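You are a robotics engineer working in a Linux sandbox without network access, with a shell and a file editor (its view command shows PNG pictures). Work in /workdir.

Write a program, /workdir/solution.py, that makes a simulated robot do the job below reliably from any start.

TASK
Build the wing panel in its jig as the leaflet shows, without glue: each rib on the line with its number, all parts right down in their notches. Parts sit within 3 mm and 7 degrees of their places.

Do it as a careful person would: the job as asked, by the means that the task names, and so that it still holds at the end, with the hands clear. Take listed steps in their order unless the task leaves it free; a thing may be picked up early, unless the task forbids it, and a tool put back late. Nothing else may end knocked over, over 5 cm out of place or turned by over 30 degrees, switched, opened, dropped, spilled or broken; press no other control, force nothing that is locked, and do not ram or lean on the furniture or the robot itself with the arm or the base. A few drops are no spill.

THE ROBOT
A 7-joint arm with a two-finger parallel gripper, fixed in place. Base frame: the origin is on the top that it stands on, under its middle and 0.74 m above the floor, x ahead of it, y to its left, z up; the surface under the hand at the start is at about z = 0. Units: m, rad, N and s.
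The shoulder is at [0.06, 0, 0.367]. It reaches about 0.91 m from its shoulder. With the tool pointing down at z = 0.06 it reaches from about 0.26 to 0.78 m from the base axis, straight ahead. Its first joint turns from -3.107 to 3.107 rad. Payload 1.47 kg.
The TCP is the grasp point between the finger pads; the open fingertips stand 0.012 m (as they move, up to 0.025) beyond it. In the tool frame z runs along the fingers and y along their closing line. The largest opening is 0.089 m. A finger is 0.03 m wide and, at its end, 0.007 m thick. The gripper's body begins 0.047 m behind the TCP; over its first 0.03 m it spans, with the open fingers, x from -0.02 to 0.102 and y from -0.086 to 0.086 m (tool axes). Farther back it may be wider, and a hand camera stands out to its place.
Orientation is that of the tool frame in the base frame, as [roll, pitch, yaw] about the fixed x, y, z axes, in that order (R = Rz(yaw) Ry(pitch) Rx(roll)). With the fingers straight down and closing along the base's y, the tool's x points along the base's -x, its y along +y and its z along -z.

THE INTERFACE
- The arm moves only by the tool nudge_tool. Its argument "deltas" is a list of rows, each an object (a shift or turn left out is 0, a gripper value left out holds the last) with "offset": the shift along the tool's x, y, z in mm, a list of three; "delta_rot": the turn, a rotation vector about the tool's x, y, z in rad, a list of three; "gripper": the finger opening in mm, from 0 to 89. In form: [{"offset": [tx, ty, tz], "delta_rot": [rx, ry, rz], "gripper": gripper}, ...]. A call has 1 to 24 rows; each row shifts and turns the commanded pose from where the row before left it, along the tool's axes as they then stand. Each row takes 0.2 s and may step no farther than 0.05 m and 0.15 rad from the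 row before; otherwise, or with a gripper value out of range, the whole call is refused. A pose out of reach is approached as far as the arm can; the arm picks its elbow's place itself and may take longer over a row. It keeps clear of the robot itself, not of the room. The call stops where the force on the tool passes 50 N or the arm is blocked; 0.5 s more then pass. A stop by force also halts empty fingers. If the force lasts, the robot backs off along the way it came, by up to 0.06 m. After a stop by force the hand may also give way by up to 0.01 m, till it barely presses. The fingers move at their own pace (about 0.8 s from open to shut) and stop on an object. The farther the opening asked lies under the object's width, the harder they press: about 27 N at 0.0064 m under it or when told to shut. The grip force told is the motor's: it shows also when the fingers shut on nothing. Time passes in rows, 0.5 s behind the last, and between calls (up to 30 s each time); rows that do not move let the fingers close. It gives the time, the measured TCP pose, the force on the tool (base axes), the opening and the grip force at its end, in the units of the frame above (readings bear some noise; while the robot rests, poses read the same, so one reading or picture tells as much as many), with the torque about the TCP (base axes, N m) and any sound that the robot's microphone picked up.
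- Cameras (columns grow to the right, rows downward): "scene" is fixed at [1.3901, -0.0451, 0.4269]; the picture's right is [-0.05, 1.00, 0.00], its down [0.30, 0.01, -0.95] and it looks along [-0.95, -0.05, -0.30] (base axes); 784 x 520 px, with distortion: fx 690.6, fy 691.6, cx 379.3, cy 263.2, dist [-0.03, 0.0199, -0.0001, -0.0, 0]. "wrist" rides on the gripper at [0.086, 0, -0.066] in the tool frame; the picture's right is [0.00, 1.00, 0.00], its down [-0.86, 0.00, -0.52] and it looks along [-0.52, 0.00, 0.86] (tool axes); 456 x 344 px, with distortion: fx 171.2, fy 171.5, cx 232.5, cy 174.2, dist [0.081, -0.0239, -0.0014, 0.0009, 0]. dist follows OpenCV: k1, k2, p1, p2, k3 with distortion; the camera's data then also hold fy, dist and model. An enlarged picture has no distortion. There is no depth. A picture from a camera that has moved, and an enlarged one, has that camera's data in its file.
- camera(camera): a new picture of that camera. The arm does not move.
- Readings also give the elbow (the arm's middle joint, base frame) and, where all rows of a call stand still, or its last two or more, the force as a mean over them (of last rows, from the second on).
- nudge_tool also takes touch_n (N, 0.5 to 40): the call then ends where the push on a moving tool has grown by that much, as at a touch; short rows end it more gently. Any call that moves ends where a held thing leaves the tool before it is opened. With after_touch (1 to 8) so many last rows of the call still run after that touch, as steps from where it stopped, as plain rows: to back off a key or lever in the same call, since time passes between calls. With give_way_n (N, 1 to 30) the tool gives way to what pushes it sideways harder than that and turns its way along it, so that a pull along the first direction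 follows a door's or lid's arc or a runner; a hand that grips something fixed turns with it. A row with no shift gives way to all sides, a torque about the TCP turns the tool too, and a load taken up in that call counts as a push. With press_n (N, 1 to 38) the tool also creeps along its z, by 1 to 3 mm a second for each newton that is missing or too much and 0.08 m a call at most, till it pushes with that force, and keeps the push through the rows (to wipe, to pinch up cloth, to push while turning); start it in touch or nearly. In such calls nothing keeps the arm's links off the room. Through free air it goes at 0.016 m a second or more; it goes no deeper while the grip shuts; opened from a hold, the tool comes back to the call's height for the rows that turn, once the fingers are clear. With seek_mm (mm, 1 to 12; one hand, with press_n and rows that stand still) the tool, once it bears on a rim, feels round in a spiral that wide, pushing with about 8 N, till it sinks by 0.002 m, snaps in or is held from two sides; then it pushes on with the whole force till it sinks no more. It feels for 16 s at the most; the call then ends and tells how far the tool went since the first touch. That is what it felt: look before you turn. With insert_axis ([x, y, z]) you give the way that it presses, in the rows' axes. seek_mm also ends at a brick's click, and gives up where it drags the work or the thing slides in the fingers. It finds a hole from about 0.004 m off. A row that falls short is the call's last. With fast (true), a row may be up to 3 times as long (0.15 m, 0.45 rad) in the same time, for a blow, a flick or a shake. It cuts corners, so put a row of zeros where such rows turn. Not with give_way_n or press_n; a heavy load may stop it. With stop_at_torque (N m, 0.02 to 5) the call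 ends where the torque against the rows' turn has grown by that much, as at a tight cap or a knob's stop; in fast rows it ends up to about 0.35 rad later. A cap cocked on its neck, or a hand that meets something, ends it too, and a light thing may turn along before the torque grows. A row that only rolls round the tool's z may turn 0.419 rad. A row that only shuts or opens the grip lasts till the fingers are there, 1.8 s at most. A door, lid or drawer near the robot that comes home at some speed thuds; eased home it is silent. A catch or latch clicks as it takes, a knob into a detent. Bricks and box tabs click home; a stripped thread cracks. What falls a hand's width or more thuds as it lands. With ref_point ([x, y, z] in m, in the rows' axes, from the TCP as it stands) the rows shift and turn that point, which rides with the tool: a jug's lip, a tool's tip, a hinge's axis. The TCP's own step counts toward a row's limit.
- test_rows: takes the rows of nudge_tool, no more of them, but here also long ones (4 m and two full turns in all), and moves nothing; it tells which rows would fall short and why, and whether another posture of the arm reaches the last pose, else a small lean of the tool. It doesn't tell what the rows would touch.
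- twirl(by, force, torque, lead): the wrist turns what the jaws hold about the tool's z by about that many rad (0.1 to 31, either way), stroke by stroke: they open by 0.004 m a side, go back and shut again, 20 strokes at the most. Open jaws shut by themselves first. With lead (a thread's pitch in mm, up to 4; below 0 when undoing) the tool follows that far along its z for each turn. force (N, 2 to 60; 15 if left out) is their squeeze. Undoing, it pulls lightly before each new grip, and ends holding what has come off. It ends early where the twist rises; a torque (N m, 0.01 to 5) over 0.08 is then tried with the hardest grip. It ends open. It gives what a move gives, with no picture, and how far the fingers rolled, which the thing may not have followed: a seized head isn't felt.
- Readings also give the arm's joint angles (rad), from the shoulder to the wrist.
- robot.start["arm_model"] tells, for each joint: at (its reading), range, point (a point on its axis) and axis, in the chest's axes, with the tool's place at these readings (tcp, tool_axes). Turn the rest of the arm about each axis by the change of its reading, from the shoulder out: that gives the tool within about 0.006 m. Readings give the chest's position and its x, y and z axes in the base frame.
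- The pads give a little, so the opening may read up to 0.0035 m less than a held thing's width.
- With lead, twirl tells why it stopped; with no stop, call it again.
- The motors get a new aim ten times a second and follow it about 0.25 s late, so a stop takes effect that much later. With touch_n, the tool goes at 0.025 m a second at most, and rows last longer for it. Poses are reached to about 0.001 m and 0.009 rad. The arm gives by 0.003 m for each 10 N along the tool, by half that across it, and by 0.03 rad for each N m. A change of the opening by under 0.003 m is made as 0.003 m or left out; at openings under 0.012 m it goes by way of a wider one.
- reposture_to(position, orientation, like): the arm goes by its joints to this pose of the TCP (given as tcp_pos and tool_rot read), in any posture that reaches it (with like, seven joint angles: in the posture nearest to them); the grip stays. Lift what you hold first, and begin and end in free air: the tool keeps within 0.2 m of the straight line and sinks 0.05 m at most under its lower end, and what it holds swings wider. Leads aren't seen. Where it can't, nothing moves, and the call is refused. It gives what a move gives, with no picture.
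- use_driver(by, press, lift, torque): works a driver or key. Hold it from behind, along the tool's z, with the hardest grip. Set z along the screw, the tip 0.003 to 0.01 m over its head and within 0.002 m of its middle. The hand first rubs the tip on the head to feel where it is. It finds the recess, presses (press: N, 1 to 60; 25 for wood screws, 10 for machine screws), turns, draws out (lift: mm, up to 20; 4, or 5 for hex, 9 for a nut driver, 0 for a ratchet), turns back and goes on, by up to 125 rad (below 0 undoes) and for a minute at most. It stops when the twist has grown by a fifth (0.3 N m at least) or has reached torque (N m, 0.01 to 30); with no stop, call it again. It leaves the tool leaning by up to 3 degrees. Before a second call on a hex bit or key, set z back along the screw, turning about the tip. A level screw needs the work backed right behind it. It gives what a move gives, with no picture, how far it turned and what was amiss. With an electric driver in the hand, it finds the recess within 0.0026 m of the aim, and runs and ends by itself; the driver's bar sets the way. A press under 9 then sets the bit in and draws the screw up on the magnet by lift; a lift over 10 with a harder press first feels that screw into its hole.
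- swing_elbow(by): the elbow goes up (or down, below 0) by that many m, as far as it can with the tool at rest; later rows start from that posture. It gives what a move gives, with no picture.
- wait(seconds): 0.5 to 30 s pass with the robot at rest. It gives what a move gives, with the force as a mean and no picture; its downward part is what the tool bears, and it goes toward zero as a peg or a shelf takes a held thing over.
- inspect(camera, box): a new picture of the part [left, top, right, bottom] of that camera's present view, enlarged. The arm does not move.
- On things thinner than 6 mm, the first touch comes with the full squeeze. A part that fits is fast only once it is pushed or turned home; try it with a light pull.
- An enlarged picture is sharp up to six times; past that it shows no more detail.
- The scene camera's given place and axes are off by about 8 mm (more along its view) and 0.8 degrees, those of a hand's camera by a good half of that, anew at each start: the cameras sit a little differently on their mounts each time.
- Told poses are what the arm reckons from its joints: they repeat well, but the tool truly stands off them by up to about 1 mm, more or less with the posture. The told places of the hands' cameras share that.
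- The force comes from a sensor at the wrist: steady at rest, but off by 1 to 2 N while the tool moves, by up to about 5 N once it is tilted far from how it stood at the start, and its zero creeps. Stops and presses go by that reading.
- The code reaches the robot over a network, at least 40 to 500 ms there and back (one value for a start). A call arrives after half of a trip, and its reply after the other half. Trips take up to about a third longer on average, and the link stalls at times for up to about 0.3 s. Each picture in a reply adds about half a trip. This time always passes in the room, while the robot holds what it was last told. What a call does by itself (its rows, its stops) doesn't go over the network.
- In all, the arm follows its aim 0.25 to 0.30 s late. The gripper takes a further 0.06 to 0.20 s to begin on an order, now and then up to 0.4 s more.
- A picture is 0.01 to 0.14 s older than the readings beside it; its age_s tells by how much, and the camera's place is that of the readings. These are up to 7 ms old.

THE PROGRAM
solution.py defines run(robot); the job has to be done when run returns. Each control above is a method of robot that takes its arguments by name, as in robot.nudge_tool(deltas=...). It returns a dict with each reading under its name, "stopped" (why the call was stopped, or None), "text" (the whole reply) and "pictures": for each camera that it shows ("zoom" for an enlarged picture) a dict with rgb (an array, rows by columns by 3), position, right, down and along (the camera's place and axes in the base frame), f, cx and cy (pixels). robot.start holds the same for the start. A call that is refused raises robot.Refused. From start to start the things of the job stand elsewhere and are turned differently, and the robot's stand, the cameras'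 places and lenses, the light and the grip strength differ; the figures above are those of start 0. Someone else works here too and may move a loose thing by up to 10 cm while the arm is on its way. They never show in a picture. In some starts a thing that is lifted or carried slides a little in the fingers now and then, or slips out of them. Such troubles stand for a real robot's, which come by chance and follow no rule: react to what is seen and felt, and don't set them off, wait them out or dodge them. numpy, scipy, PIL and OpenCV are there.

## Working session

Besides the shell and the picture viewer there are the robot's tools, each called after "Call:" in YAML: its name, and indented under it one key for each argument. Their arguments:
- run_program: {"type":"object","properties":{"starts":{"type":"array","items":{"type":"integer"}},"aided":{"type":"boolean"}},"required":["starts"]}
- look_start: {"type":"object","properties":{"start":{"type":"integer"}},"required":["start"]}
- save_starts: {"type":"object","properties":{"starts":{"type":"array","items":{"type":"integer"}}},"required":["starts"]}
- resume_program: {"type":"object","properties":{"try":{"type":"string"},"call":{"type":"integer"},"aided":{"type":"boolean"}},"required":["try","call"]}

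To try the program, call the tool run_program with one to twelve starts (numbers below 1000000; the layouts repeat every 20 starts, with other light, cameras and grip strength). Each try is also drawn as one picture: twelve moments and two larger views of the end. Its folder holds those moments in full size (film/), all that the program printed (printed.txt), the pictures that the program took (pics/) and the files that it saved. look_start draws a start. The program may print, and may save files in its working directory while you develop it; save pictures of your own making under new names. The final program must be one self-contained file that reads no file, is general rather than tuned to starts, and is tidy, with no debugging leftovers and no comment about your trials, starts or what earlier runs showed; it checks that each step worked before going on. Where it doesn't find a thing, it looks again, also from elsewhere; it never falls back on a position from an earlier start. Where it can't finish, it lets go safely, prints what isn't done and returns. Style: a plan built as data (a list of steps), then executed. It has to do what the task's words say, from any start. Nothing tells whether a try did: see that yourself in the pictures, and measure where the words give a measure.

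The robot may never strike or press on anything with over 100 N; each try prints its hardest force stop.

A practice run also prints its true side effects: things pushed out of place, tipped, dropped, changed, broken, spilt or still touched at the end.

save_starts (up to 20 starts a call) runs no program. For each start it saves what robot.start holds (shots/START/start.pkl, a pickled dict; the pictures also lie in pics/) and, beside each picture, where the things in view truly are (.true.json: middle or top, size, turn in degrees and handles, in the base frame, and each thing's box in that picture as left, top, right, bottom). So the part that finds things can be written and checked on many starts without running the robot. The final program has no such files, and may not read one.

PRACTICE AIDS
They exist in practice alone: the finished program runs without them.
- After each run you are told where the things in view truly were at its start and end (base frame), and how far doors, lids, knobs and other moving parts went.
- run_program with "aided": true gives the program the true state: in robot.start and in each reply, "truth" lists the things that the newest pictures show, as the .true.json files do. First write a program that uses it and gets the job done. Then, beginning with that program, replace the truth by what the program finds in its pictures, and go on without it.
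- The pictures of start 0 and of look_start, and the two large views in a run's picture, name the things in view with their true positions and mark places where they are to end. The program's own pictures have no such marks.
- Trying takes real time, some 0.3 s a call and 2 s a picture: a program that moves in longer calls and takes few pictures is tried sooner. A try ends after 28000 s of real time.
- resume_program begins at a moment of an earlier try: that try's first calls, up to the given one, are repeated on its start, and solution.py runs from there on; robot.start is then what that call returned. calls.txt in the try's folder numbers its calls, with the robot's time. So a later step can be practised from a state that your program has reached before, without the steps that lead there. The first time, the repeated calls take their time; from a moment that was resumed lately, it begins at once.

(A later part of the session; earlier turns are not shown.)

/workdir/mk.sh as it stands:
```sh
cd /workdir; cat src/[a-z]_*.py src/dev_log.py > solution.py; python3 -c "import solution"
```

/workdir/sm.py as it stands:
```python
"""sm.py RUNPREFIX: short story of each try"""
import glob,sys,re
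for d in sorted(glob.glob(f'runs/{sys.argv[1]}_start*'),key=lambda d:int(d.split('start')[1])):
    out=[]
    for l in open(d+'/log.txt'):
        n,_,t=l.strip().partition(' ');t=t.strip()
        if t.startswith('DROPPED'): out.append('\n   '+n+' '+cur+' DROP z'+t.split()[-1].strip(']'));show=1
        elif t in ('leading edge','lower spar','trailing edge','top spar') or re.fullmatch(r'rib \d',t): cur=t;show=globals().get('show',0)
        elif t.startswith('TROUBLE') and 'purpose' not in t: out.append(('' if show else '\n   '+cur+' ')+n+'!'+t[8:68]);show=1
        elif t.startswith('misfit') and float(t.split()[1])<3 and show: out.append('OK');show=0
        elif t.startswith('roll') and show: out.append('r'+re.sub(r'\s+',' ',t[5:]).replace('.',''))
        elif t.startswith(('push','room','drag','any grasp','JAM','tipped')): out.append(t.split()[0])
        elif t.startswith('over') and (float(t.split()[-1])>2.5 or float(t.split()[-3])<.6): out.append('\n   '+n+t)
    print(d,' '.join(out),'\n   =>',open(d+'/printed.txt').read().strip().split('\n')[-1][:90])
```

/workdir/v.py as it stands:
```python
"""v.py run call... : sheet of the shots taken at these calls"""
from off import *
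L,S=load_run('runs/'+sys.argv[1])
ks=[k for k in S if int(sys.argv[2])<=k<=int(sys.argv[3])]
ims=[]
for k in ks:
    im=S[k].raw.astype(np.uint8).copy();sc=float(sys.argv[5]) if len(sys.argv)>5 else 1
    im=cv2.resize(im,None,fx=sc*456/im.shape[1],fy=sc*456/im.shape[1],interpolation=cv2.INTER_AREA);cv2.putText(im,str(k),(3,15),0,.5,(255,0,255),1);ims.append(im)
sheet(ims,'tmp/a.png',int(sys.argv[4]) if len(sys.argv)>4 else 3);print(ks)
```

Call:
resume_program:
  try: "037_start11"
  call: 446

```text
start 11: the program ran to its end; ended at 955 s after 164 calls; force stops 0; side effects: none; picture: runs/043_start11/film.png
truly, at the start (base frame, m): leading edge middle [0.636, -0.032, 0.019], turned 132.0 degrees; trailing edge middle [0.556, -0.104, 0.018], turned 132.0 degrees; spruce spar middle [0.609, -0.056, 0.016], turned 132.0 degrees; spruce spar middle [0.583, -0.08, 0.016], turned 132.0 degrees; wing rib middle [0.682, -0.389, 0.019], turned 135.0 degrees; wing rib middle [0.28, 0.004, 0.019], turned 127.0 degrees; wing rib middle [0.71, -0.409, 0.019], turned 135.0 degrees; wing rib middle [0.64, -0.334, 0.019], turned 135.0 degrees; wing rib middle [0.246, 0.064, 0.019], turned 127.0 degrees; wing rib middle [0.668, -0.354, 0.019], turned 135.0 degrees; wing rib middle [0.312, -0.014, 0.019], turned 127.0 degrees; wing rib middle [0.273, 0.042, 0.019], turned 127.0 degrees; stick rest middle [0.596, -0.068, 0.006], turned 132.0 degrees; rib holder middle [0.282, 0.027, 0.007], turned 127.0 degrees
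truly, at the end (base frame, m): leading edge middle [0.511, -0.146, 0.019], turned 135.0 degrees; trailing edge middle [0.414, -0.243, 0.018], turned 127.0 degrees; spruce spar middle [0.609, -0.056, 0.016], turned 132.0 degrees; spruce spar middle [0.481, -0.177, 0.016], turned 135.0 degrees; wing rib middle [0.559, -0.306, 0.025], turned 135.0 degrees; wing rib middle [0.531, -0.274, 0.025], turned 135.0 degrees; wing rib middle [0.504, -0.243, 0.025], turned 135.0 degrees; wing rib middle [0.476, -0.211, 0.025], turned 135.0 degrees; wing rib middle [0.246, 0.064, 0.019], turned 127.0 degrees; wing rib middle [0.672, -0.355, 0.019], turned 138.0 degrees; wing rib middle [0.312, -0.015, 0.019], turned 127.0 degrees; wing rib middle [0.273, 0.042, 0.019], turned 127.0 degrees; leaflet middle [0.249, -0.394, 0.133], turned 131.0 degrees; stick rest middle [0.596, -0.068, 0.006], turned 132.0 degrees; rib holder middle [0.282, 0.027, 0.007], turned 127.0 degrees; rib holder middle [0.688, -0.364, 0.007], turned 138.0 degrees
Trying to seat the rib 4: the fingers met something on their way to the rib 4.
Trying to seat the rib 4: the fingers did not close on the rib 4.
The wing panel is built.
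```

```bash
cd /workdir && grep -v "ease\||" runs/043_start11/log.txt | cut -c1-110 | head -48;  python3 v.py 043_start11 16 60 4 0.7
```

```text
[1] rib 3
[6]   refit rib 3 [1.   1.   0.88] [ 1.  -0.1  0.5 -2.  -0.7 -2.4]
[6]   misfit 1.1
[6] rib 4
[10]   refit rib 4 [0. 0.] [ 0.  0.  0. -0. -0.  0.]
[18]   identify [ 0.622 -0.322  0.018] rib 4 0.88
[18]   misfit 198.3
[18]   roll -90 [-200.    7.  -10.]
[18]   drag 0.018963828898118786 [(np.float64(-36.0), 0, 0)]
[29]   identify [ 0.642 -0.3    0.018] rib 4 0.86
[29]   misfit 203.8
[29]   roll -91 [-201.  -22.  -10.]
[29]   any grasp 0.0 [0.027 0.    0.    0.   ]
[33]   hover 0.92 [-0.  -0.2  0.1 -0.   0.2  1. ]
[35]     ~ nudge_tool stopped in row 5: the force on the tool changed by as much as was asked; the commanded p
[38] TROUBLE the fingers met something on their way to the rib 4
[39] rib 4
[44]   refit rib 4 [0.83 0.98] [ 0.3 -0.5  0.3 -3.2 -0.1  0.8]
[44]   misfit 203.6
[44]   roll -91 [-200.  -22.  -10.]
[44]   any grasp 0.0 [ 0.032  0.    -0.45  -0.08 ]
[48]   hover 0.91 [-0.2 -0.3 -0.4  0.   0.3 -2.2]
[50]     ~ nudge_tool stopped in row 6: the force on the tool changed by as much as was asked; the commanded p
[54]   shut 0.0 [-1.2  1.3 -3.6  1.3  3.4  0.4] [-0.8  0.4  2.3]
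[56] TROUBLE the fingers did not close on the rib 4
[57] rib 4
[63]   refit rib 4 [0.83 0.98] [ -2.8   0.2  -0.2  -0.6 -12.5   0.2]
[63]   misfit 204.4
[63]   roll -91 [-201.  -19.  -10.]
[63]   drag 0.04590274045983028 [(np.float64(-36.0), 0, 0)]
[65]     ~ nudge_tool stopped in row 1: the force on the tool changed by as much as was asked; the commanded p
[74]   identify [ 0.66  -0.284  0.018] rib 4 0.93
[74]   misfit 212.5
[74]   roll -90 [-201.  -48.  -10.]
[74]   any grasp 0.0 [0.027 0.    0.    0.   ]
[78]   hover 0.88 [ 0.2  0.   0.1 -0.   0.3  2.2]
[85]   shut 0.0241 [ 0.3  0.  -1.3 -0.6  0.  -1.6] [-1.5  0.8  2.2]
[97]   refit rib 4 [0.97 0.99] [  0.5   0.5   0.5   9.9 -23.1   2.7]
[97]   misfit 342.8
[97]   roll -90 [ 223. -161.  -10.]
[101]   hover 0.9 [-0.4  0.2 -0.4 -0.   0.5  1. ]
[108]   shut 0.0249 [-0.8  0.5 -1.6 -1.6 -0.   1. ] [0.1 0.  3.2]
[113]   tipped 101.0 0.0041
[131]   identify [0.45  0.098 0.018] rib 4 0.98
[131]   misfit 339.3
[131]   roll 0 [ 214. -171.    1.]
[131]   grasp [-0.025  0.     0.     0.   ]
[133]   hover 1.0 [ 0.4 -0.1  0.  -0.   0.2  0.1]
[16, 18, 25, 27, 29, 31, 33, 42, 44, 46, 48, 59]
```

View /workdir/tmp/a.png

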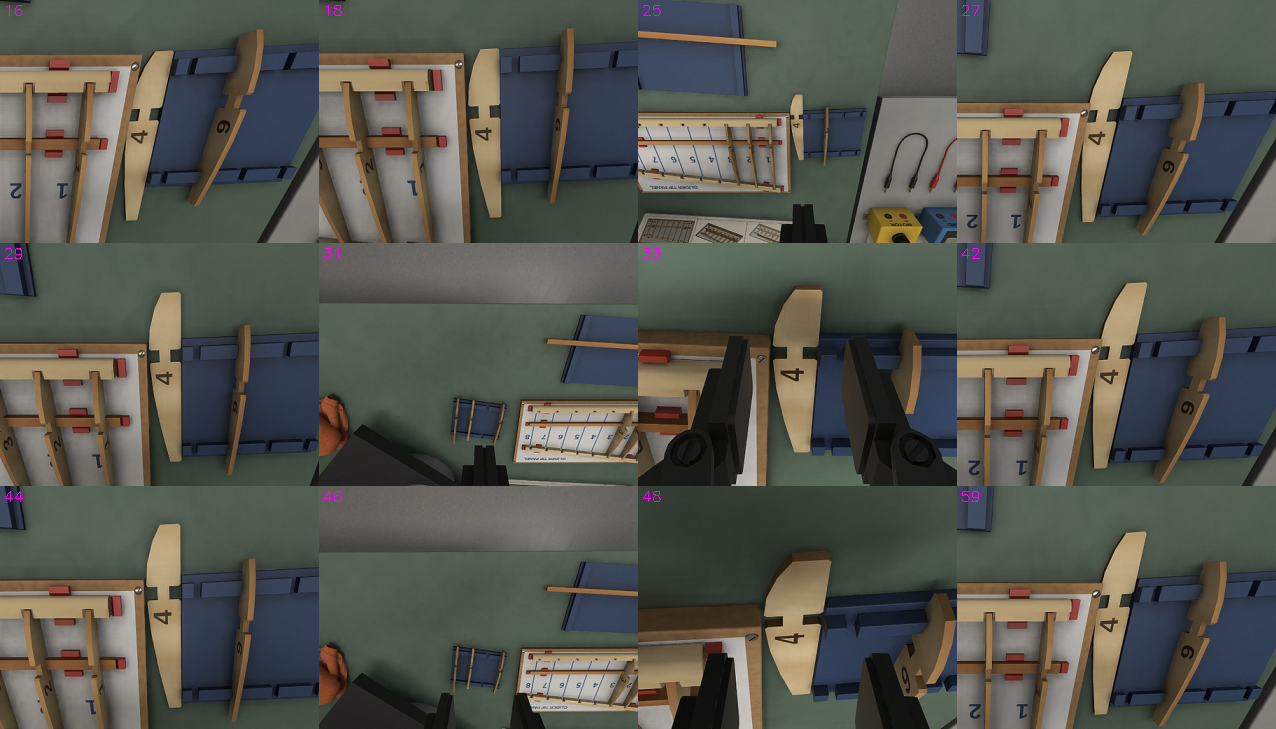

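```bash
cd /workdir && sh mk.sh
```

```text
(no output)
```

Call:
run_program:
  starts: [36,37,38,39,40,41,42,43,44,54]

```text
start 36: the program ran to its end; ended at 598 s after 450 calls; force stops 0; side effects: none; picture: runs/044_start36/film.png
truly, at the start (base frame, m): leading edge middle [0.561, -0.036, 0.019], turned 131.0 degrees; trailing edge middle [0.479, -0.107, 0.018], turned 131.0 degrees; spruce spar middle [0.534, -0.06, 0.016], turned 131.0 degrees; spruce spar middle [0.506, -0.083, 0.016], turned 131.0 degrees; wing rib middle [0.622, -0.373, 0.019], turned 141.0 degrees; wing rib middle [0.283, 0.093, 0.019], turned 143.0 degrees; wing rib middle [0.652, -0.389, 0.019], turned 141.0 degrees; wing rib middle [0.574, -0.324, 0.019], turned 141.0 degrees; wing rib middle [0.234, 0.141, 0.019], turned 143.0 degrees; wing rib middle [0.605, -0.34, 0.019], turned 141.0 degrees; wing rib middle [0.319, 0.084, 0.019], turned 143.0 degrees; wing rib middle [0.267, 0.127, 0.019], turned 143.0 degrees; leaflet middle [0.23, -0.39, 0.133], turned 140.0 degrees; glue bottle middle [0.368, -0.65, 0.088], turned 155.0 degrees; rib holder middle [0.62, -0.348, 0.007], turned 141.0 degrees; stick rest middle [0.52, -0.071, 0.006], turned 131.0 degrees
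truly, at the end (base frame, m): leading edge middle [0.441, -0.147, 0.019], turned 135.0 degrees; trailing edge middle [0.344, -0.244, 0.018], turned 127.0 degrees; spruce spar middle [0.41, -0.177, 0.033], turned 135.0 degrees; spruce spar middle [0.41, -0.176, 0.016], turned 135.0 degrees; wing rib middle [0.489, -0.306, 0.025], turned 135.0 degrees; wing rib middle [0.461, -0.275, 0.025], turned 135.0 degrees; wing rib middle [0.434, -0.243, 0.025], turned 135.0 degrees; wing rib middle [0.406, -0.212, 0.025], turned 135.0 degrees; wing rib middle [0.378, -0.18, 0.025], turned 135.0 degrees; wing rib middle [0.351, -0.148, 0.025], turned 135.0 degrees; wing rib middle [0.323, -0.116, 0.025], turned 135.0 degrees; wing rib middle [0.295, -0.084, 0.025], turned 135.0 degrees; leaflet middle [0.23, -0.39, 0.133], turned 140.0 degrees; stick rest middle [0.52, -0.071, 0.006], turned 131.0 degrees; rib holder middle [0.621, -0.348, 0.007], turned 142.0 degrees; glue bottle middle [0.368, -0.65, 0.088], turned 155.0 degrees
Trying to seat the rib 2: stopped in row 5: the held thing left the tool; the commanded pose is now the measured one.
The wing panel is built.

start 37: the program ran to its end; ended at 612 s after 414 calls; force stops 0; side effects: none; picture: runs/044_start37/film.png
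truly, at the start (base frame, m): leading edge middle [0.621, -0.013, 0.019], turned 134.0 degrees; trailing edge middle [0.544, -0.088, 0.018], turned 134.0 degrees; spruce spar middle [0.595, -0.038, 0.016], turned 134.0 degrees; spruce spar middle [0.57, -0.063, 0.016], turned 134.0 degrees; wing rib middle [0.682, -0.389, 0.019], turned 135.0 degrees; wing rib middle [0.237, 0.016, 0.019], turned 136.0 degrees; wing rib middle [0.71, -0.409, 0.019], turned 135.0 degrees; wing rib middle [0.64, -0.334, 0.019], turned 135.0 degrees; wing rib middle [0.194, 0.069, 0.019], turned 136.0 degrees; wing rib middle [0.668, -0.354, 0.019], turned 135.0 degrees; wing rib middle [0.272, 0.003, 0.019], turned 136.0 degrees; wing rib middle [0.225, 0.052, 0.019], turned 136.0 degrees; rib holder middle [0.236, 0.039, 0.007], turned 136.0 degrees; stick rest middle [0.583, -0.05, 0.006], turned 134.0 degrees
truly, at the end (base frame, m): leading edge middle [0.511, -0.146, 0.019], turned 135.0 degrees; trailing edge middle [0.414, -0.244, 0.018], turned 127.0 degrees; spruce spar middle [0.481, -0.177, 0.033], turned 135.0 degrees; spruce spar middle [0.481, -0.177, 0.016], turned 135.0 degrees; wing rib middle [0.559, -0.305, 0.025], turned 135.0 degrees; wing rib middle [0.531, -0.274, 0.025], turned 135.0 degrees; wing rib middle [0.504, -0.242, 0.025], turned 135.0 degrees; wing rib middle [0.476, -0.211, 0.025], turned 135.0 degrees; wing rib middle [0.448, -0.179, 0.025], turned 135.0 degrees; wing rib middle [0.421, -0.147, 0.025], turned 135.0 degrees; wing rib middle [0.393, -0.116, 0.025], turned 135.0 degrees; wing rib middle [0.365, -0.084, 0.025], turned 135.0 degrees; leaflet middle [0.292, -0.376, 0.133], turned 134.0 degrees; stick rest middle [0.583, -0.05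, 0.006], turned 134.0 degrees; rib holder middle [0.682, -0.364, 0.007], turned 136.0 degrees; rib holder middle [0.234, 0.04, 0.007], turned 137.0 degrees
The wing panel is built.

start 38: the program ran to its end; ended at 619 s after 442 calls; force stops 0; side effects: none; picture: runs/044_start38/film.png
truly, at the start (base frame, m): leading edge middle [0.629, -0.024, 0.019], turned 138.0 degrees; trailing edge middle [0.557, -0.104, 0.018], turned 138.0 degrees; spruce spar middle [0.605, -0.051, 0.016], turned 138.0 degrees; spruce spar middle [0.581, -0.078, 0.016], turned 138.0 degrees; wing rib middle [0.676, -0.392, 0.019], turned 132.0 degrees; wing rib middle [0.225, -0.033, 0.019], turned 115.0 degrees; wing rib middle [0.703, -0.413, 0.019], turned 132.0 degrees; wing rib middle [0.637, -0.335, 0.019], turned 132.0 degrees; wing rib middle [0.204, 0.032, 0.019], turned 115.0 degrees; wing rib middle [0.664, -0.357, 0.019], turned 132.0 degrees; wing rib middle [0.253, -0.058, 0.019], turned 115.0 degrees; wing rib middle [0.226, 0.005, 0.019], turned 115.0 degrees; stick rest middle [0.593, -0.064, 0.006], turned 138.0 degrees; rib holder middle [0.232, -0.011, 0.007], turned 115.0 degrees; leaflet middle [0.259, -0.384, 0.133], turned 142.0 degrees
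truly, at the end (base frame, m): leading edge middle [0.512, -0.147, 0.019], turned 135.0 degrees; trailing edge middle [0.414, -0.244, 0.018], turned 127.0 degrees; spruce spar middle [0.48, -0.176, 0.033], turned 135.0 degrees; spruce spar middle [0.481, -0.177, 0.016], turned 135.0 degrees; wing rib middle [0.559, -0.307, 0.025], turned 135.0 degrees; wing rib middle [0.532, -0.275, 0.025], turned 135.0 degrees; wing rib middle [0.505, -0.243, 0.025], turned 135.0 degrees; wing rib middle [0.477, -0.212, 0.025], turned 135.0 degrees; wing rib middle [0.449, -0.18, 0.025], turned 135.0 degrees; wing rib middle [0.422, -0.148, 0.025], turned 135.0 degrees; wing rib middle [0.394, -0.116, 0.025], turned 135.0 degrees; wing rib middle [0.367, -0.084, 0.025], turned 135.0 degrees; leaflet middle [0.259, -0.384, 0.133], turned 142.0 degrees; stick rest middle [0.593, -0.064, 0.006], turned 138.0 degrees; rib holder middle [0.233, -0.013, 0.007], turned 115.0 degrees; rib holder middle [0.682, -0.371, 0.007], turned 131.0 degrees
The wing panel is built.

start 39: the program ran to its end; ended at 929 s after 555 calls; force stops 0; side effects: none; picture: runs/044_start39/film.png
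truly, at the start (base frame, m): leading edge middle [0.613, -0.009, 0.019], turned 137.0 degrees; trailing edge middle [0.539, -0.088, 0.018], turned 137.0 degrees; spruce spar middle [0.588, -0.035, 0.016], turned 137.0 degrees; spruce spar middle [0.564, -0.061, 0.016], turned 137.0 degrees; wing rib middle [0.65, -0.348, 0.019], turned 138.0 degrees; wing rib middle [0.328, 0.106, 0.019], turned 125.0 degrees; wing rib middle [0.679, -0.367, 0.019], turned 138.0 degrees; wing rib middle [0.605, -0.296, 0.019], turned 138.0 degrees; wing rib middle [0.296, 0.167, 0.019], turned 125.0 degrees; wing rib middle [0.635, -0.315, 0.019], turned 138.0 degrees; wing rib middle [0.359, 0.086, 0.019], turned 125.0 degrees; wing rib middle [0.323, 0.144, 0.019], turned 125.0 degrees; stick rest middle [0.576, -0.048, 0.006], turned 137.0 degrees; rib holder middle [0.331, 0.128, 0.007], turned 125.0 degrees; leaflet middle [0.273, -0.341, 0.133], turned 132.0 degrees
truly, at the end (base frame, m): leading edge middle [0.475, -0.111, 0.019], turned 135.0 degrees; trailing edge middle [0.379, -0.209, 0.018], turned 127.0 degrees; spruce spar middle [0.588, -0.035, 0.016], turned 137.0 degrees; spruce spar middle [0.446, -0.141, 0.016], turned 135.0 degrees; wing rib middle [0.463, -0.217, 0.032], turned 37.0 degrees; wing rib middle [0.328, 0.106, 0.019], turned 125.0 degrees; wing rib middle [0.525, -0.263, 0.032], turned 45.0 degrees; wing rib middle [0.442, -0.176, 0.025], turned 135.0 degrees; wing rib middle [0.296, 0.167, 0.019], turned 125.0 degrees; wing rib middle [0.491, -0.213, 0.037], turned 133.0 degrees; wing rib middle [0.359, 0.086, 0.019], turned 125.0 degrees; wing rib middle [0.323, 0.144, 0.019], turned 125.0 degrees; rib holder middle [0.331, 0.128, 0.007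], turned 125.0 degrees; stick rest middle [0.576, -0.048, 0.006], turned 137.0 degrees; rib holder middle [0.51, -0.22, 0.026], turned 133.0 degrees; leaflet middle [0.273, -0.341, 0.133], turned 132.0 degrees
Trying to seat the lower spar: stopped in row 4: the held thing left the tool; the commanded pose is now the measured one.
Trying to seat the rib 1: stopped in row 6: the held thing left the tool; the commanded pose is now the measured one.
Trying to seat the rib 1: the fingers did not close on the rib 1.
Trying to seat the rib 1: the fingers did not close on the rib 1.
Trying to seat the rib 1: the rib 1 is nowhere to be seen.
Trying to seat the rib 1: the rib 1 is nowhere to be seen.
Trying to seat the rib 1: the rib 1 is nowhere to be seen.
Trying to seat the rib 1: the rib 1 is nowhere to be seen.
Trying to seat the rib 1: the rib 1 is nowhere to be seen.
Not done: seat the rib 1; seat the rib 2; seat the rib 3; seat the rib 4; seat the rib 5; seat the rib 6; seat the rib 7; seat the rib 8; look the ribs over; seat the top spar; look the panel over.

start 40: the program ran to its end; ended at 1104 s after 760 calls; force stops 2, the hardest at 50 N; side effects: none; picture: runs/044_start40/film.png
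truly, at the start (base frame, m): leading edge middle [0.612, -0.006, 0.019], turned 135.0 degrees; trailing edge middle [0.536, -0.082, 0.018], turned 135.0 degrees; spruce spar middle [0.587, -0.031, 0.016], turned 135.0 degrees; spruce spar middle [0.561, -0.056, 0.016], turned 135.0 degrees; wing rib middle [0.616, -0.375, 0.019], turned 132.0 degrees; wing rib middle [0.296, 0.086, 0.019], turned 157.0 degrees; wing rib middle [0.643, -0.396, 0.019], turned 132.0 degrees; wing rib middle [0.577, -0.318, 0.019], turned 132.0 degrees; wing rib middle [0.237, 0.121, 0.019], turned 157.0 degrees; wing rib middle [0.604, -0.339, 0.019], turned 132.0 degrees; wing rib middle [0.333, 0.087, 0.019], turned 157.0 degrees; wing rib middle [0.272, 0.116, 0.019], turned 157.0 degrees; leaflet middle [0.272, -0.338, 0.133], turned 138.0 degrees; glue bottle middle [0.403, -0.615, 0.088], turned 155.0 degrees
truly, at the end (base frame, m): leading edge middle [0.476, -0.111, 0.019], turned 135.0 degrees; trailing edge middle [0.379, -0.208, 0.018], turned 127.0 degrees; spruce spar middle [0.448, -0.142, 0.033], turned 135.0 degrees; spruce spar middle [0.446, -0.141, 0.016], turned 135.0 degrees; wing rib middle [0.525, -0.27, 0.025], turned 135.0 degrees; wing rib middle [0.497, -0.239, 0.025], turned 135.0 degrees; wing rib middle [0.469, -0.207, 0.025], turned 135.0 degrees; wing rib middle [0.442, -0.175, 0.025], turned 135.0 degrees; wing rib middle [0.414, -0.143, 0.025], turned 135.0 degrees; wing rib middle [0.386, -0.112, 0.025], turned 135.0 degrees; wing rib middle [0.359, -0.08, 0.025], turned 135.0 degrees; wing rib middle [0.331, -0.048, 0.025], turned 135.0 degrees; leaflet middle [0.272, -0.338, 0.133], turned 138.0 degrees; rib holder middle [0.618, -0.35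, 0.007], turned 132.0 degrees; stick rest middle [0.574, -0.044, 0.006], turned 135.0 degrees; rib holder middle [0.289, 0.106, 0.007], turned 157.0 degrees
Trying to seat the rib 5: stopped in row 5: the held thing left the tool; the commanded pose is now the measured one.
Trying to seat the rib 5: stopped in row 9: the held thing left the tool; the commanded pose is now the measured one.
Trying to seat the rib 5: the fingers did not close on the rib 5.
Trying to seat the rib 5: stopped in row 1: the force on the tool passed its limit at 50 N (the readings are from after the stop); the commanded pose is now the measured one.
Trying to seat the rib 5: stopped in row 3: the held thing left the tool; the commanded pose is now the measured one.
Trying to seat the rib 5: the fingers did not close on the rib 5.
The wing panel is built.

start 41: the program ran to its end; ended at 564 s after 430 calls; force stops 0; side effects: none; picture: runs/044_start41/film.png
truly, at the start (base frame, m): leading edge middle [0.586, 0.026, 0.019], turned 135.0 degrees; trailing edge middle [0.51, -0.051, 0.018], turned 135.0 degrees; spruce spar middle [0.56, 0.001, 0.016], turned 135.0 degrees; spruce spar middle [0.535, -0.025, 0.016], turned 135.0 degrees; wing rib middle [0.659, -0.343, 0.019], turned 134.0 degrees; wing rib middle [0.212, 0.026, 0.019], turned 105.0 degrees; wing rib middle [0.686, -0.363, 0.019], turned 134.0 degrees; wing rib middle [0.618, -0.288, 0.019], turned 134.0 degrees; wing rib middle [0.202, 0.094, 0.019], turned 105.0 degrees; wing rib middle [0.646, -0.308, 0.019], turned 134.0 degrees; wing rib middle [0.235, -0.003, 0.019], turned 105.0 degrees; wing rib middle [0.22, 0.063, 0.019], turned 105.0 degrees; stick rest middle [0.548, -0.012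, 0.006], turned 135.0 degrees; rib holder middle [0.222, 0.046, 0.007], turned 105.0 degrees
truly, at the end (base frame, m): leading edge middle [0.475, -0.111, 0.019], turned 135.0 degrees; trailing edge middle [0.379, -0.208, 0.018], turned 127.0 degrees; spruce spar middle [0.446, -0.142, 0.033], turned 135.0 degrees; spruce spar middle [0.446, -0.142, 0.016], turned 135.0 degrees; wing rib middle [0.524, -0.271, 0.025], turned 135.0 degrees; wing rib middle [0.496, -0.239, 0.025], turned 135.0 degrees; wing rib middle [0.469, -0.207, 0.025], turned 135.0 degrees; wing rib middle [0.441, -0.175, 0.025], turned 135.0 degrees; wing rib middle [0.413, -0.144, 0.025], turned 135.0 degrees; wing rib middle [0.386, -0.112, 0.025], turned 135.0 degrees; wing rib middle [0.359, -0.08, 0.025], turned 135.0 degrees; wing rib middle [0.33, -0.048, 0.025], turned 135.0 degrees; leaflet middle [0.225, -0.338, 0.133], turned 133.0 degrees; stick rest middle [0.548, -0.012, 0.006], turned 135.0 degrees; rib holder middle [0.66, -0.318, 0.007], turned 134.0 degrees; rib holder middle [0.222, 0.045, 0.007], turned 105.0 degrees
The wing panel is built.

start 42: the program ran to its end; ended at 519 s after 402 calls; force stops 0; side effects: none; picture: runs/044_start42/film.png
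truly, at the start (base frame, m): leading edge middle [0.536, -0.01, 0.019], turned 136.0 degrees; trailing edge middle [0.46, -0.087, 0.018], turned 136.0 degrees; spruce spar middle [0.511, -0.036, 0.016], turned 136.0 degrees; spruce spar middle [0.486, -0.061, 0.016], turned 136.0 degrees; wing rib middle [0.628, -0.37, 0.019], turned 137.0 degrees; wing rib middle [0.222, 0.007, 0.019], turned 128.0 degrees; wing rib middle [0.657, -0.389, 0.019], turned 137.0 degrees; wing rib middle [0.584, -0.318, 0.019], turned 137.0 degrees; wing rib middle [0.187, 0.066, 0.019], turned 128.0 degrees; wing rib middle [0.613, -0.337, 0.019], turned 137.0 degrees; wing rib middle [0.255, -0.01, 0.019], turned 128.0 degrees; wing rib middle [0.215, 0.045, 0.019], turned 128.0 degrees; stick rest middle [0.498, -0.048, 0.006], turned 136.0 degrees; rib holder middle [0.627, -0.346, 0.007], turned 137.0 degrees; rib holder middle [0.224, 0.03, 0.007], turned 128.0 degrees; leaflet middle [0.19, -0.407, 0.133], turned 137.0 degrees
truly, at the end (base frame, m): leading edge middle [0.44, -0.146, 0.019], turned 135.0 degrees; trailing edge middle [0.343, -0.243, 0.018], turned 127.0 degrees; spruce spar middle [0.41, -0.176, 0.033], turned 135.0 degrees; spruce spar middle [0.41, -0.177, 0.016], turned 135.0 degrees; wing rib middle [0.489, -0.305, 0.025], turned 135.0 degrees; wing rib middle [0.461, -0.273, 0.025], turned 135.0 degrees; wing rib middle [0.433, -0.242, 0.025], turned 135.0 degrees; wing rib middle [0.406, -0.21, 0.025], turned 135.0 degrees; wing rib middle [0.378, -0.179, 0.025], turned 135.0 degrees; wing rib middle [0.35, -0.147, 0.025], turned 135.0 degrees; wing rib middle [0.322, -0.115, 0.025], turned 135.0 degrees; wing rib middle [0.295, -0.083, 0.025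], turned 135.0 degrees; leaflet middle [0.19, -0.407, 0.133], turned 137.0 degrees; stick rest middle [0.498, -0.048, 0.006], turned 136.0 degrees; rib holder middle [0.223, 0.031, 0.007], turned 129.0 degrees; rib holder middle [0.626, -0.345, 0.007], turned 137.0 degrees
The wing panel is built.

start 43: the program ran to its end; ended at 509 s after 398 calls; force stops 0; side effects: none; picture: runs/044_start43/film.png
truly, at the start (base frame, m): leading edge middle [0.419, -0.196, 0.019], turned -21.0 degrees; trailing edge middle [0.577, -0.135, 0.018], turned 138.0 degrees; spruce spar middle [0.625, -0.081, 0.016], turned 138.0 degrees; spruce spar middle [0.601, -0.108, 0.016], turned 138.0 degrees; wing rib middle [0.664, -0.4, 0.019], turned 140.0 degrees; wing rib middle [0.348, 0.056, 0.019], turned 139.0 degrees; wing rib middle [0.694, -0.418, 0.019], turned 140.0 degrees; wing rib middle [0.618, -0.35, 0.019], turned 140.0 degrees; wing rib middle [0.303, 0.107, 0.019], turned 139.0 degrees; wing rib middle [0.648, -0.367, 0.019], turned 140.0 degrees; wing rib middle [0.383, 0.045, 0.019], turned 139.0 degrees; wing rib middle [0.334, 0.091, 0.019], turned 139.0 degrees; leaflet middle [0.269, -0.391, 0.133], turned 125.0 degrees; masking tape middle [-0.007, -0.233, 0.013], turned -45.0 degrees
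truly, at the end (base frame, m): leading edge middle [0.512, -0.147, 0.019], turned 135.0 degrees; trailing edge middle [0.415, -0.244, 0.018], turned 127.0 degrees; spruce spar middle [0.482, -0.176, 0.033], turned 135.0 degrees; spruce spar middle [0.481, -0.177, 0.016], turned 135.0 degrees; wing rib middle [0.56, -0.306, 0.025], turned 135.0 degrees; wing rib middle [0.532, -0.275, 0.025], turned 135.0 degrees; wing rib middle [0.505, -0.243, 0.025], turned 135.0 degrees; wing rib middle [0.477, -0.211, 0.025], turned 135.0 degrees; wing rib middle [0.45, -0.179, 0.025], turned 135.0 degrees; wing rib middle [0.422, -0.147, 0.025], turned 135.0 degrees; wing rib middle [0.394, -0.115, 0.025], turned 135.0 degrees; wing rib middle [0.367, -0.084, 0.025], turned 135.0 degrees; leaflet middle [0.269, -0.391, 0.133], turned 125.0 degrees; stick rest middle [0.613, -0.095, 0.006], turned 138.0 degrees; rib holder middle [0.666, -0.378, 0.007], turned 140.0 degrees; rib holder middle [0.346, 0.078, 0.007], turned 139.0 degrees
The wing panel is built.

start 44: the program ran to its end; ended at 535 s after 404 calls; force stops 0; side effects: none; picture: runs/044_start44/film.png
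truly, at the start (base frame, m): leading edge middle [0.638, -0.041, 0.016], turned -54.0 degrees; trailing edge middle [0.527, -0.086, 0.018], turned 132.0 degrees; spruce spar middle [0.58, -0.037, 0.016], turned 132.0 degrees; spruce spar middle [0.553, -0.062, 0.016], turned 132.0 degrees; wing rib middle [0.648, -0.413, 0.019], turned 134.0 degrees; wing rib middle [0.317, 0.065, 0.019], turned 145.0 degrees; wing rib middle [0.675, -0.434, 0.019], turned 134.0 degrees; wing rib middle [0.606, -0.359, 0.019], turned 134.0 degrees; wing rib middle [0.267, 0.112, 0.019], turned 145.0 degrees; wing rib middle [0.634, -0.379, 0.019], turned 134.0 degrees; wing rib middle [0.353, 0.058, 0.019], turned 145.0 degrees; wing rib middle [0.299, 0.099, 0.019], turned 145.0 degrees; leaflet middle [0.249, -0.384, 0.133], turned 132.0 degrees; glue bottle middle [0.439, -0.65, 0.088], turned 155.0 degrees
truly, at the end (base frame, m): leading edge middle [0.511, -0.146, 0.019], turned 135.0 degrees; trailing edge middle [0.414, -0.244, 0.018], turned 127.0 degrees; spruce spar middle [0.48, -0.177, 0.033], turned 135.0 degrees; spruce spar middle [0.481, -0.177, 0.016], turned 135.0 degrees; wing rib middle [0.559, -0.307, 0.025], turned 135.0 degrees; wing rib middle [0.531, -0.275, 0.025], turned 135.0 degrees; wing rib middle [0.504, -0.243, 0.025], turned 135.0 degrees; wing rib middle [0.476, -0.211, 0.025], turned 135.0 degrees; wing rib middle [0.448, -0.18, 0.025], turned 135.0 degrees; wing rib middle [0.421, -0.148, 0.025], turned 135.0 degrees; wing rib middle [0.393, -0.116, 0.025], turned 135.0 degrees; wing rib middle [0.366, -0.084, 0.025], turned 135.0 degrees; leaflet middle [0.249, -0.384, 0.133], turned 132.0 degrees; rib holder middle [0.65, -0.391,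 0.007], turned 134.0 degrees; stick rest middle [0.567, -0.05, 0.006], turned 132.0 degrees; glue bottle middle [0.439, -0.65, 0.088], turned 155.0 degrees
The wing panel is built.

start 54: the program ran to its end; ended at 583 s after 413 calls; force stops 0; side effects: none; picture: runs/044_start54/film.png
truly, at the start (base frame, m): leading edge middle [0.492, -0.024, 0.019], turned 135.0 degrees; trailing edge middle [0.415, -0.1, 0.018], turned 135.0 degrees; spruce spar middle [0.466, -0.049, 0.016], turned 135.0 degrees; spruce spar middle [0.44, -0.074, 0.016], turned 135.0 degrees; wing rib middle [0.547, -0.373, 0.019], turned 137.0 degrees; wing rib middle [0.243, 0.1, 0.019], turned 141.0 degrees; wing rib middle [0.575, -0.392, 0.019], turned 137.0 degrees; wing rib middle [0.503, -0.32, 0.019], turned 137.0 degrees; wing rib middle [0.196, 0.15, 0.019], turned 141.0 degrees; wing rib middle [0.532, -0.339, 0.019], turned 137.0 degrees; wing rib middle [0.279, 0.09, 0.019], turned 141.0 degrees; wing rib middle [0.228, 0.135, 0.019], turned 141.0 degrees; rib holder middle [0.24, 0.123, 0.007], turned 141.0 degrees; stick rest middle [0.453, -0.062, 0.006], turned 135.0 degrees
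truly, at the end (base frame, m): leading edge middle [0.369, -0.146, 0.019], turned 135.0 degrees; trailing edge middle [0.272, -0.244, 0.018], turned 127.0 degrees; spruce spar middle [0.34, -0.177, 0.033], turned 135.0 degrees; spruce spar middle [0.34, -0.177, 0.016], turned 135.0 degrees; wing rib middle [0.418, -0.306, 0.025], turned 135.0 degrees; wing rib middle [0.39, -0.274, 0.025], turned 135.0 degrees; wing rib middle [0.363, -0.242, 0.025], turned 135.0 degrees; wing rib middle [0.335, -0.211, 0.025], turned 135.0 degrees; wing rib middle [0.307, -0.179, 0.025], turned 135.0 degrees; wing rib middle [0.279, -0.147, 0.025], turned 135.0 degrees; wing rib middle [0.251, -0.115, 0.025], turned 135.0 degrees; wing rib middle [0.224, -0.084, 0.025], turned 135.0 degrees; leaflet middle [0.136, -0.393, 0.133], turned 121.0 degrees; stick rest middle [0.453, -0.062, 0.006], turned 135.0 degrees; rib holder middle [0.546, -0.348, 0.007], turned 137.0 degrees; glue bottle middle [0.297, -0.651, 0.088], turned 155.0 degrees
The wing panel is built.
```

```bash
cd /workdir && python3 sm.py 044 | cut -c1-300
```

```text
runs/044_start36 JAM 
   rib 2 [194]!stopped in row 5: the held thing left the tool; the commande r0 [ 278 -102 7] OK 
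   [408]over rib 5 0.87 0.76 2.6 
   => The wing panel is built.
runs/044_start37 
   [362]over rib 4 0.78 0.59 7.5 
   [408]over rib 4 0.76 0.63 6.8 
   => The wing panel is built.
runs/044_start38 
   [393]over rib 4 0.97 0.81 2.6 
   [393]over rib 6 0.97 0.85 2.8 
   [393]over rib 7 0.96 0.88 2.8 JAM 
   [441]over rib 5 0.89 0.77 2.8 
   => The wing panel is built.
runs/044_start39 
   lower spar [104]!stopped in row 4: the held thing left the tool; the commande r1 [ -27 -139 4] OK 
   rib 1 [187]!stopped in row 6: the held thing left the tool; the commande r-91 [-242 15 3] any [207]!the fingers did not close on the rib 1 r-91 [-241 16 4] any [231]!the fingers did not close on the rib 1 r-91 [-238 16 4] room r-9 [-223 -2 7] OK 
   rib 4 [305]!the rib 1 is nowhere to be seen [369]!the rib 1 is nowhere to be seen [430]!the rib 1 is nowhere to be seen [491]!the rib 1 is nowhere to be seen [553]!the rib 1 is nowhere to be seen 
   => Not done: seat the rib 1; seat the rib 2; seat the rib 3; seat the rib 4; seat the rib 5; 
runs/044_start40 r0 [ -23 -214 7] OK 
   rib 5 [342]!stopped in row 5: the held thing left the tool; the commande r91 [323 -44 2] any r91 [ 172 -168 -11] tipped r0 [ 180 -162 0] [417]!stopped in row 9: the held thing left the tool; the commande r-90 [137 -76 -10] drag r-90 [137 -78 -10] drag r-90 [138 -78 -10] drag r-90 [139 -79 -10] an
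   [702]over rib 4 0.89 0.64 4.5 
   [702]over rib 5 0.95 0.83 3.1 JAM 
   [759]over rib 4 0.91 0.78 3.6 
   [759]over top spar 0.98 0.96 2.6 
   => The wing panel is built.
runs/044_start41 
   [377]over rib 4 0.87 0.62 7.9 
   [424]over rib 4 0.89 0.64 6.8 
   => The wing panel is built.
runs/044_start42 
   [396]over rib 5 0.86 0.63 10.6 
   => The wing panel is built.
runs/044_start43  
   => The wing panel is built.
runs/044_start44  
   => The wing panel is built.
runs/044_start54 
   [369]over rib 5 0.9 0.71 3.4 
   [412]over rib 5 0.93 0.74 3.2 
   => The wing panel is built.
```

```bash
cd /workdir && sed -n '/\[18[0-9]\]/,/\[27[0-9]\]/p' runs/044_start39/log.txt | grep -v "|" | cut -c1-130 | head -70;  python3 v.py 044_start39 188 262 5 0.7
```

```text
[181]   refit rib 1 [0.94 1.  ] [-0.   0.2  1.5 -2.5 -3.6  0.1]
[181]   misfit 152.1
[181]   roll 0 [-291.    3.    7.]
[181]   grasp [-0.025  0.    -0.15   0.   ]
[183]   hover 1.0 [ 0.2  0.4 -0.6 -0.   0.  -0.1]
[185]   shut 0.004 [ 1.5  1.1  0.3 -4.   3.3 -0.7] [-0.4  0.1  0.4]
[187]     ~ nudge_tool stopped in row 6: the held thing left the tool; the commanded pose is now the measured one []
[187] TROUBLE stopped in row 6: the held thing left the tool; the commanded pose is now the measured one
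[188] rib 1
[194]   neighbour rib 4 0.25 0.52 [ -0.6   1.2   0.  -22.6   0.1  17.9]
[194]   neighbour rib 6 0.12 0.83 [-0.1 -1.7  0.  -9.9  0.   9.5]
[194]   identify [ 0.608 -0.323  0.018] rib 1 0.74
[194]   misfit 117.1
[194]   roll -91 [-242.   15.    3.]
[194]   any grasp 0.0 [-0.09  0.    0.3   0.  ]
[198]   hover 0.81 [ 0.6 -0.5  0.1  0.   0.1  1.1]
[200]   ease [ 0.3 -0.   1.3] [0.3 0.2 0.3]
[201]   ease [ 0.2  0.3 -0.6] [0.3 0.2 0. ]
[202]   ease [ 0.6  0.2 -2.9] [0.4 0.2 0.5]
[205]   shut 0.0 [ 0.1  0.1  0.9  2.1 -1.  -4.9] [-0.1 -0.1  0.3]
[207] TROUBLE the fingers did not close on the rib 1
[208] rib 1
[212]   refit rib 1 [0.48 0.82] [-1.3 -0.2 -0.7  2.7 56.1 -1.5]
[218]   neighbour rib 4 0.44 0.55 [  0.5  -1.    0.1 -24.4   0.1  -3.8]
[218]   neighbour rib 6 0.8 0.81 [ 0.3  0.   0.   0.8  0.  -5.7]
[218]   identify [ 0.609 -0.325  0.018] rib 1 0.66
[218]   neighbour rib 1 0.75 0.75 [ 0.  -0.   0.  -0.9 -0.   0. ]
[218]   neighbour rib 4 0.59 0.7 [  0.   -0.5   0.1 -23.5   0.    0.6]
[218]   identify [ 0.609 -0.3    0.018] rib 5 0.52
[218]   misfit 111.6
[218]   roll -91 [-241.   16.    4.]
[218]   any grasp 0.0 [-0.105  0.     0.15   0.   ]
[222]   hover 0.91 [-0.2 -0.2  0.2  0.   0.1 -0.2]
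[224]   ease [-0.   0.7  0.9] [ 0.1 -0.2 -0.2]
[225]   ease [-0.1  0.7 -0.9] [-0.3  0.  -0.2]
[226]   ease [-0.1  0.8 -3.1] [-0.1  0.  -0.3]
[229]   shut 0.0 [ 0.4 -0.5  0.8  0.9  5.  -2.3] [-0.2  0.2 -0.4]
[231] TROUBLE the fingers did not close on the rib 1
[232] rib 1
[236]   refit rib 1 [0.55 0.96] [-0.6  0.2  1.5 -2.5 34.4  1.3]
[236]   misfit 109.2
[236]   roll -91 [-238.   16.    4.]
[236]   grasp [-0.025  0.     0.45  -0.28 ]
[236]   room rib 4
[236] rib 4
[240]   refit rib 4 [0.88 0.94] [ -0.1  -1.7   1.1 -91.4  -2.6  -5.2]
[240]   misfit 210.4
[240]   roll -9 [-223.   -2.    7.]
[240]   grasp [-0.025  0.     0.45  -0.22 ]
[242]   hover 0.85 [ 1.6 -0.5  0.4 -0.3  0.   0.2]
[244]   shut 0.0045 [ 1.4  0.1 -0.8  5.7  5.6  2.2] [-1.   1.4  3.4]
[248]   in hand 0.85 0 0 [ 0.2 -0.  -0.8 -1.6 -1.5  0. ]
[250]   ease [ 0.5 -0.2  1.1] [-0.2  0.3  0.1]
[251]   ease [ 0.5 -0.1 -0.2] [-0.9  0.6  2.6]
[252]   ease [ 0.4 -0.1 -0.2] [-0.1  0.7  5.2]
[260]   refit rib 4 [1.   1.   0.64] [ 0.4 -0.3  0.3 -3.5  3.   5.7]
[260]   misfit 1.1
[264]   refit rib 1 [0. 0.] [-0.  0.  0.  0.  0.  0.]
[190, 192, 194, 196, 198, 210, 212, 214, 216, 218, 220, 222, 234, 236, 238, 240, 242, 247, 248, 257, 259, 260, 262]
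```

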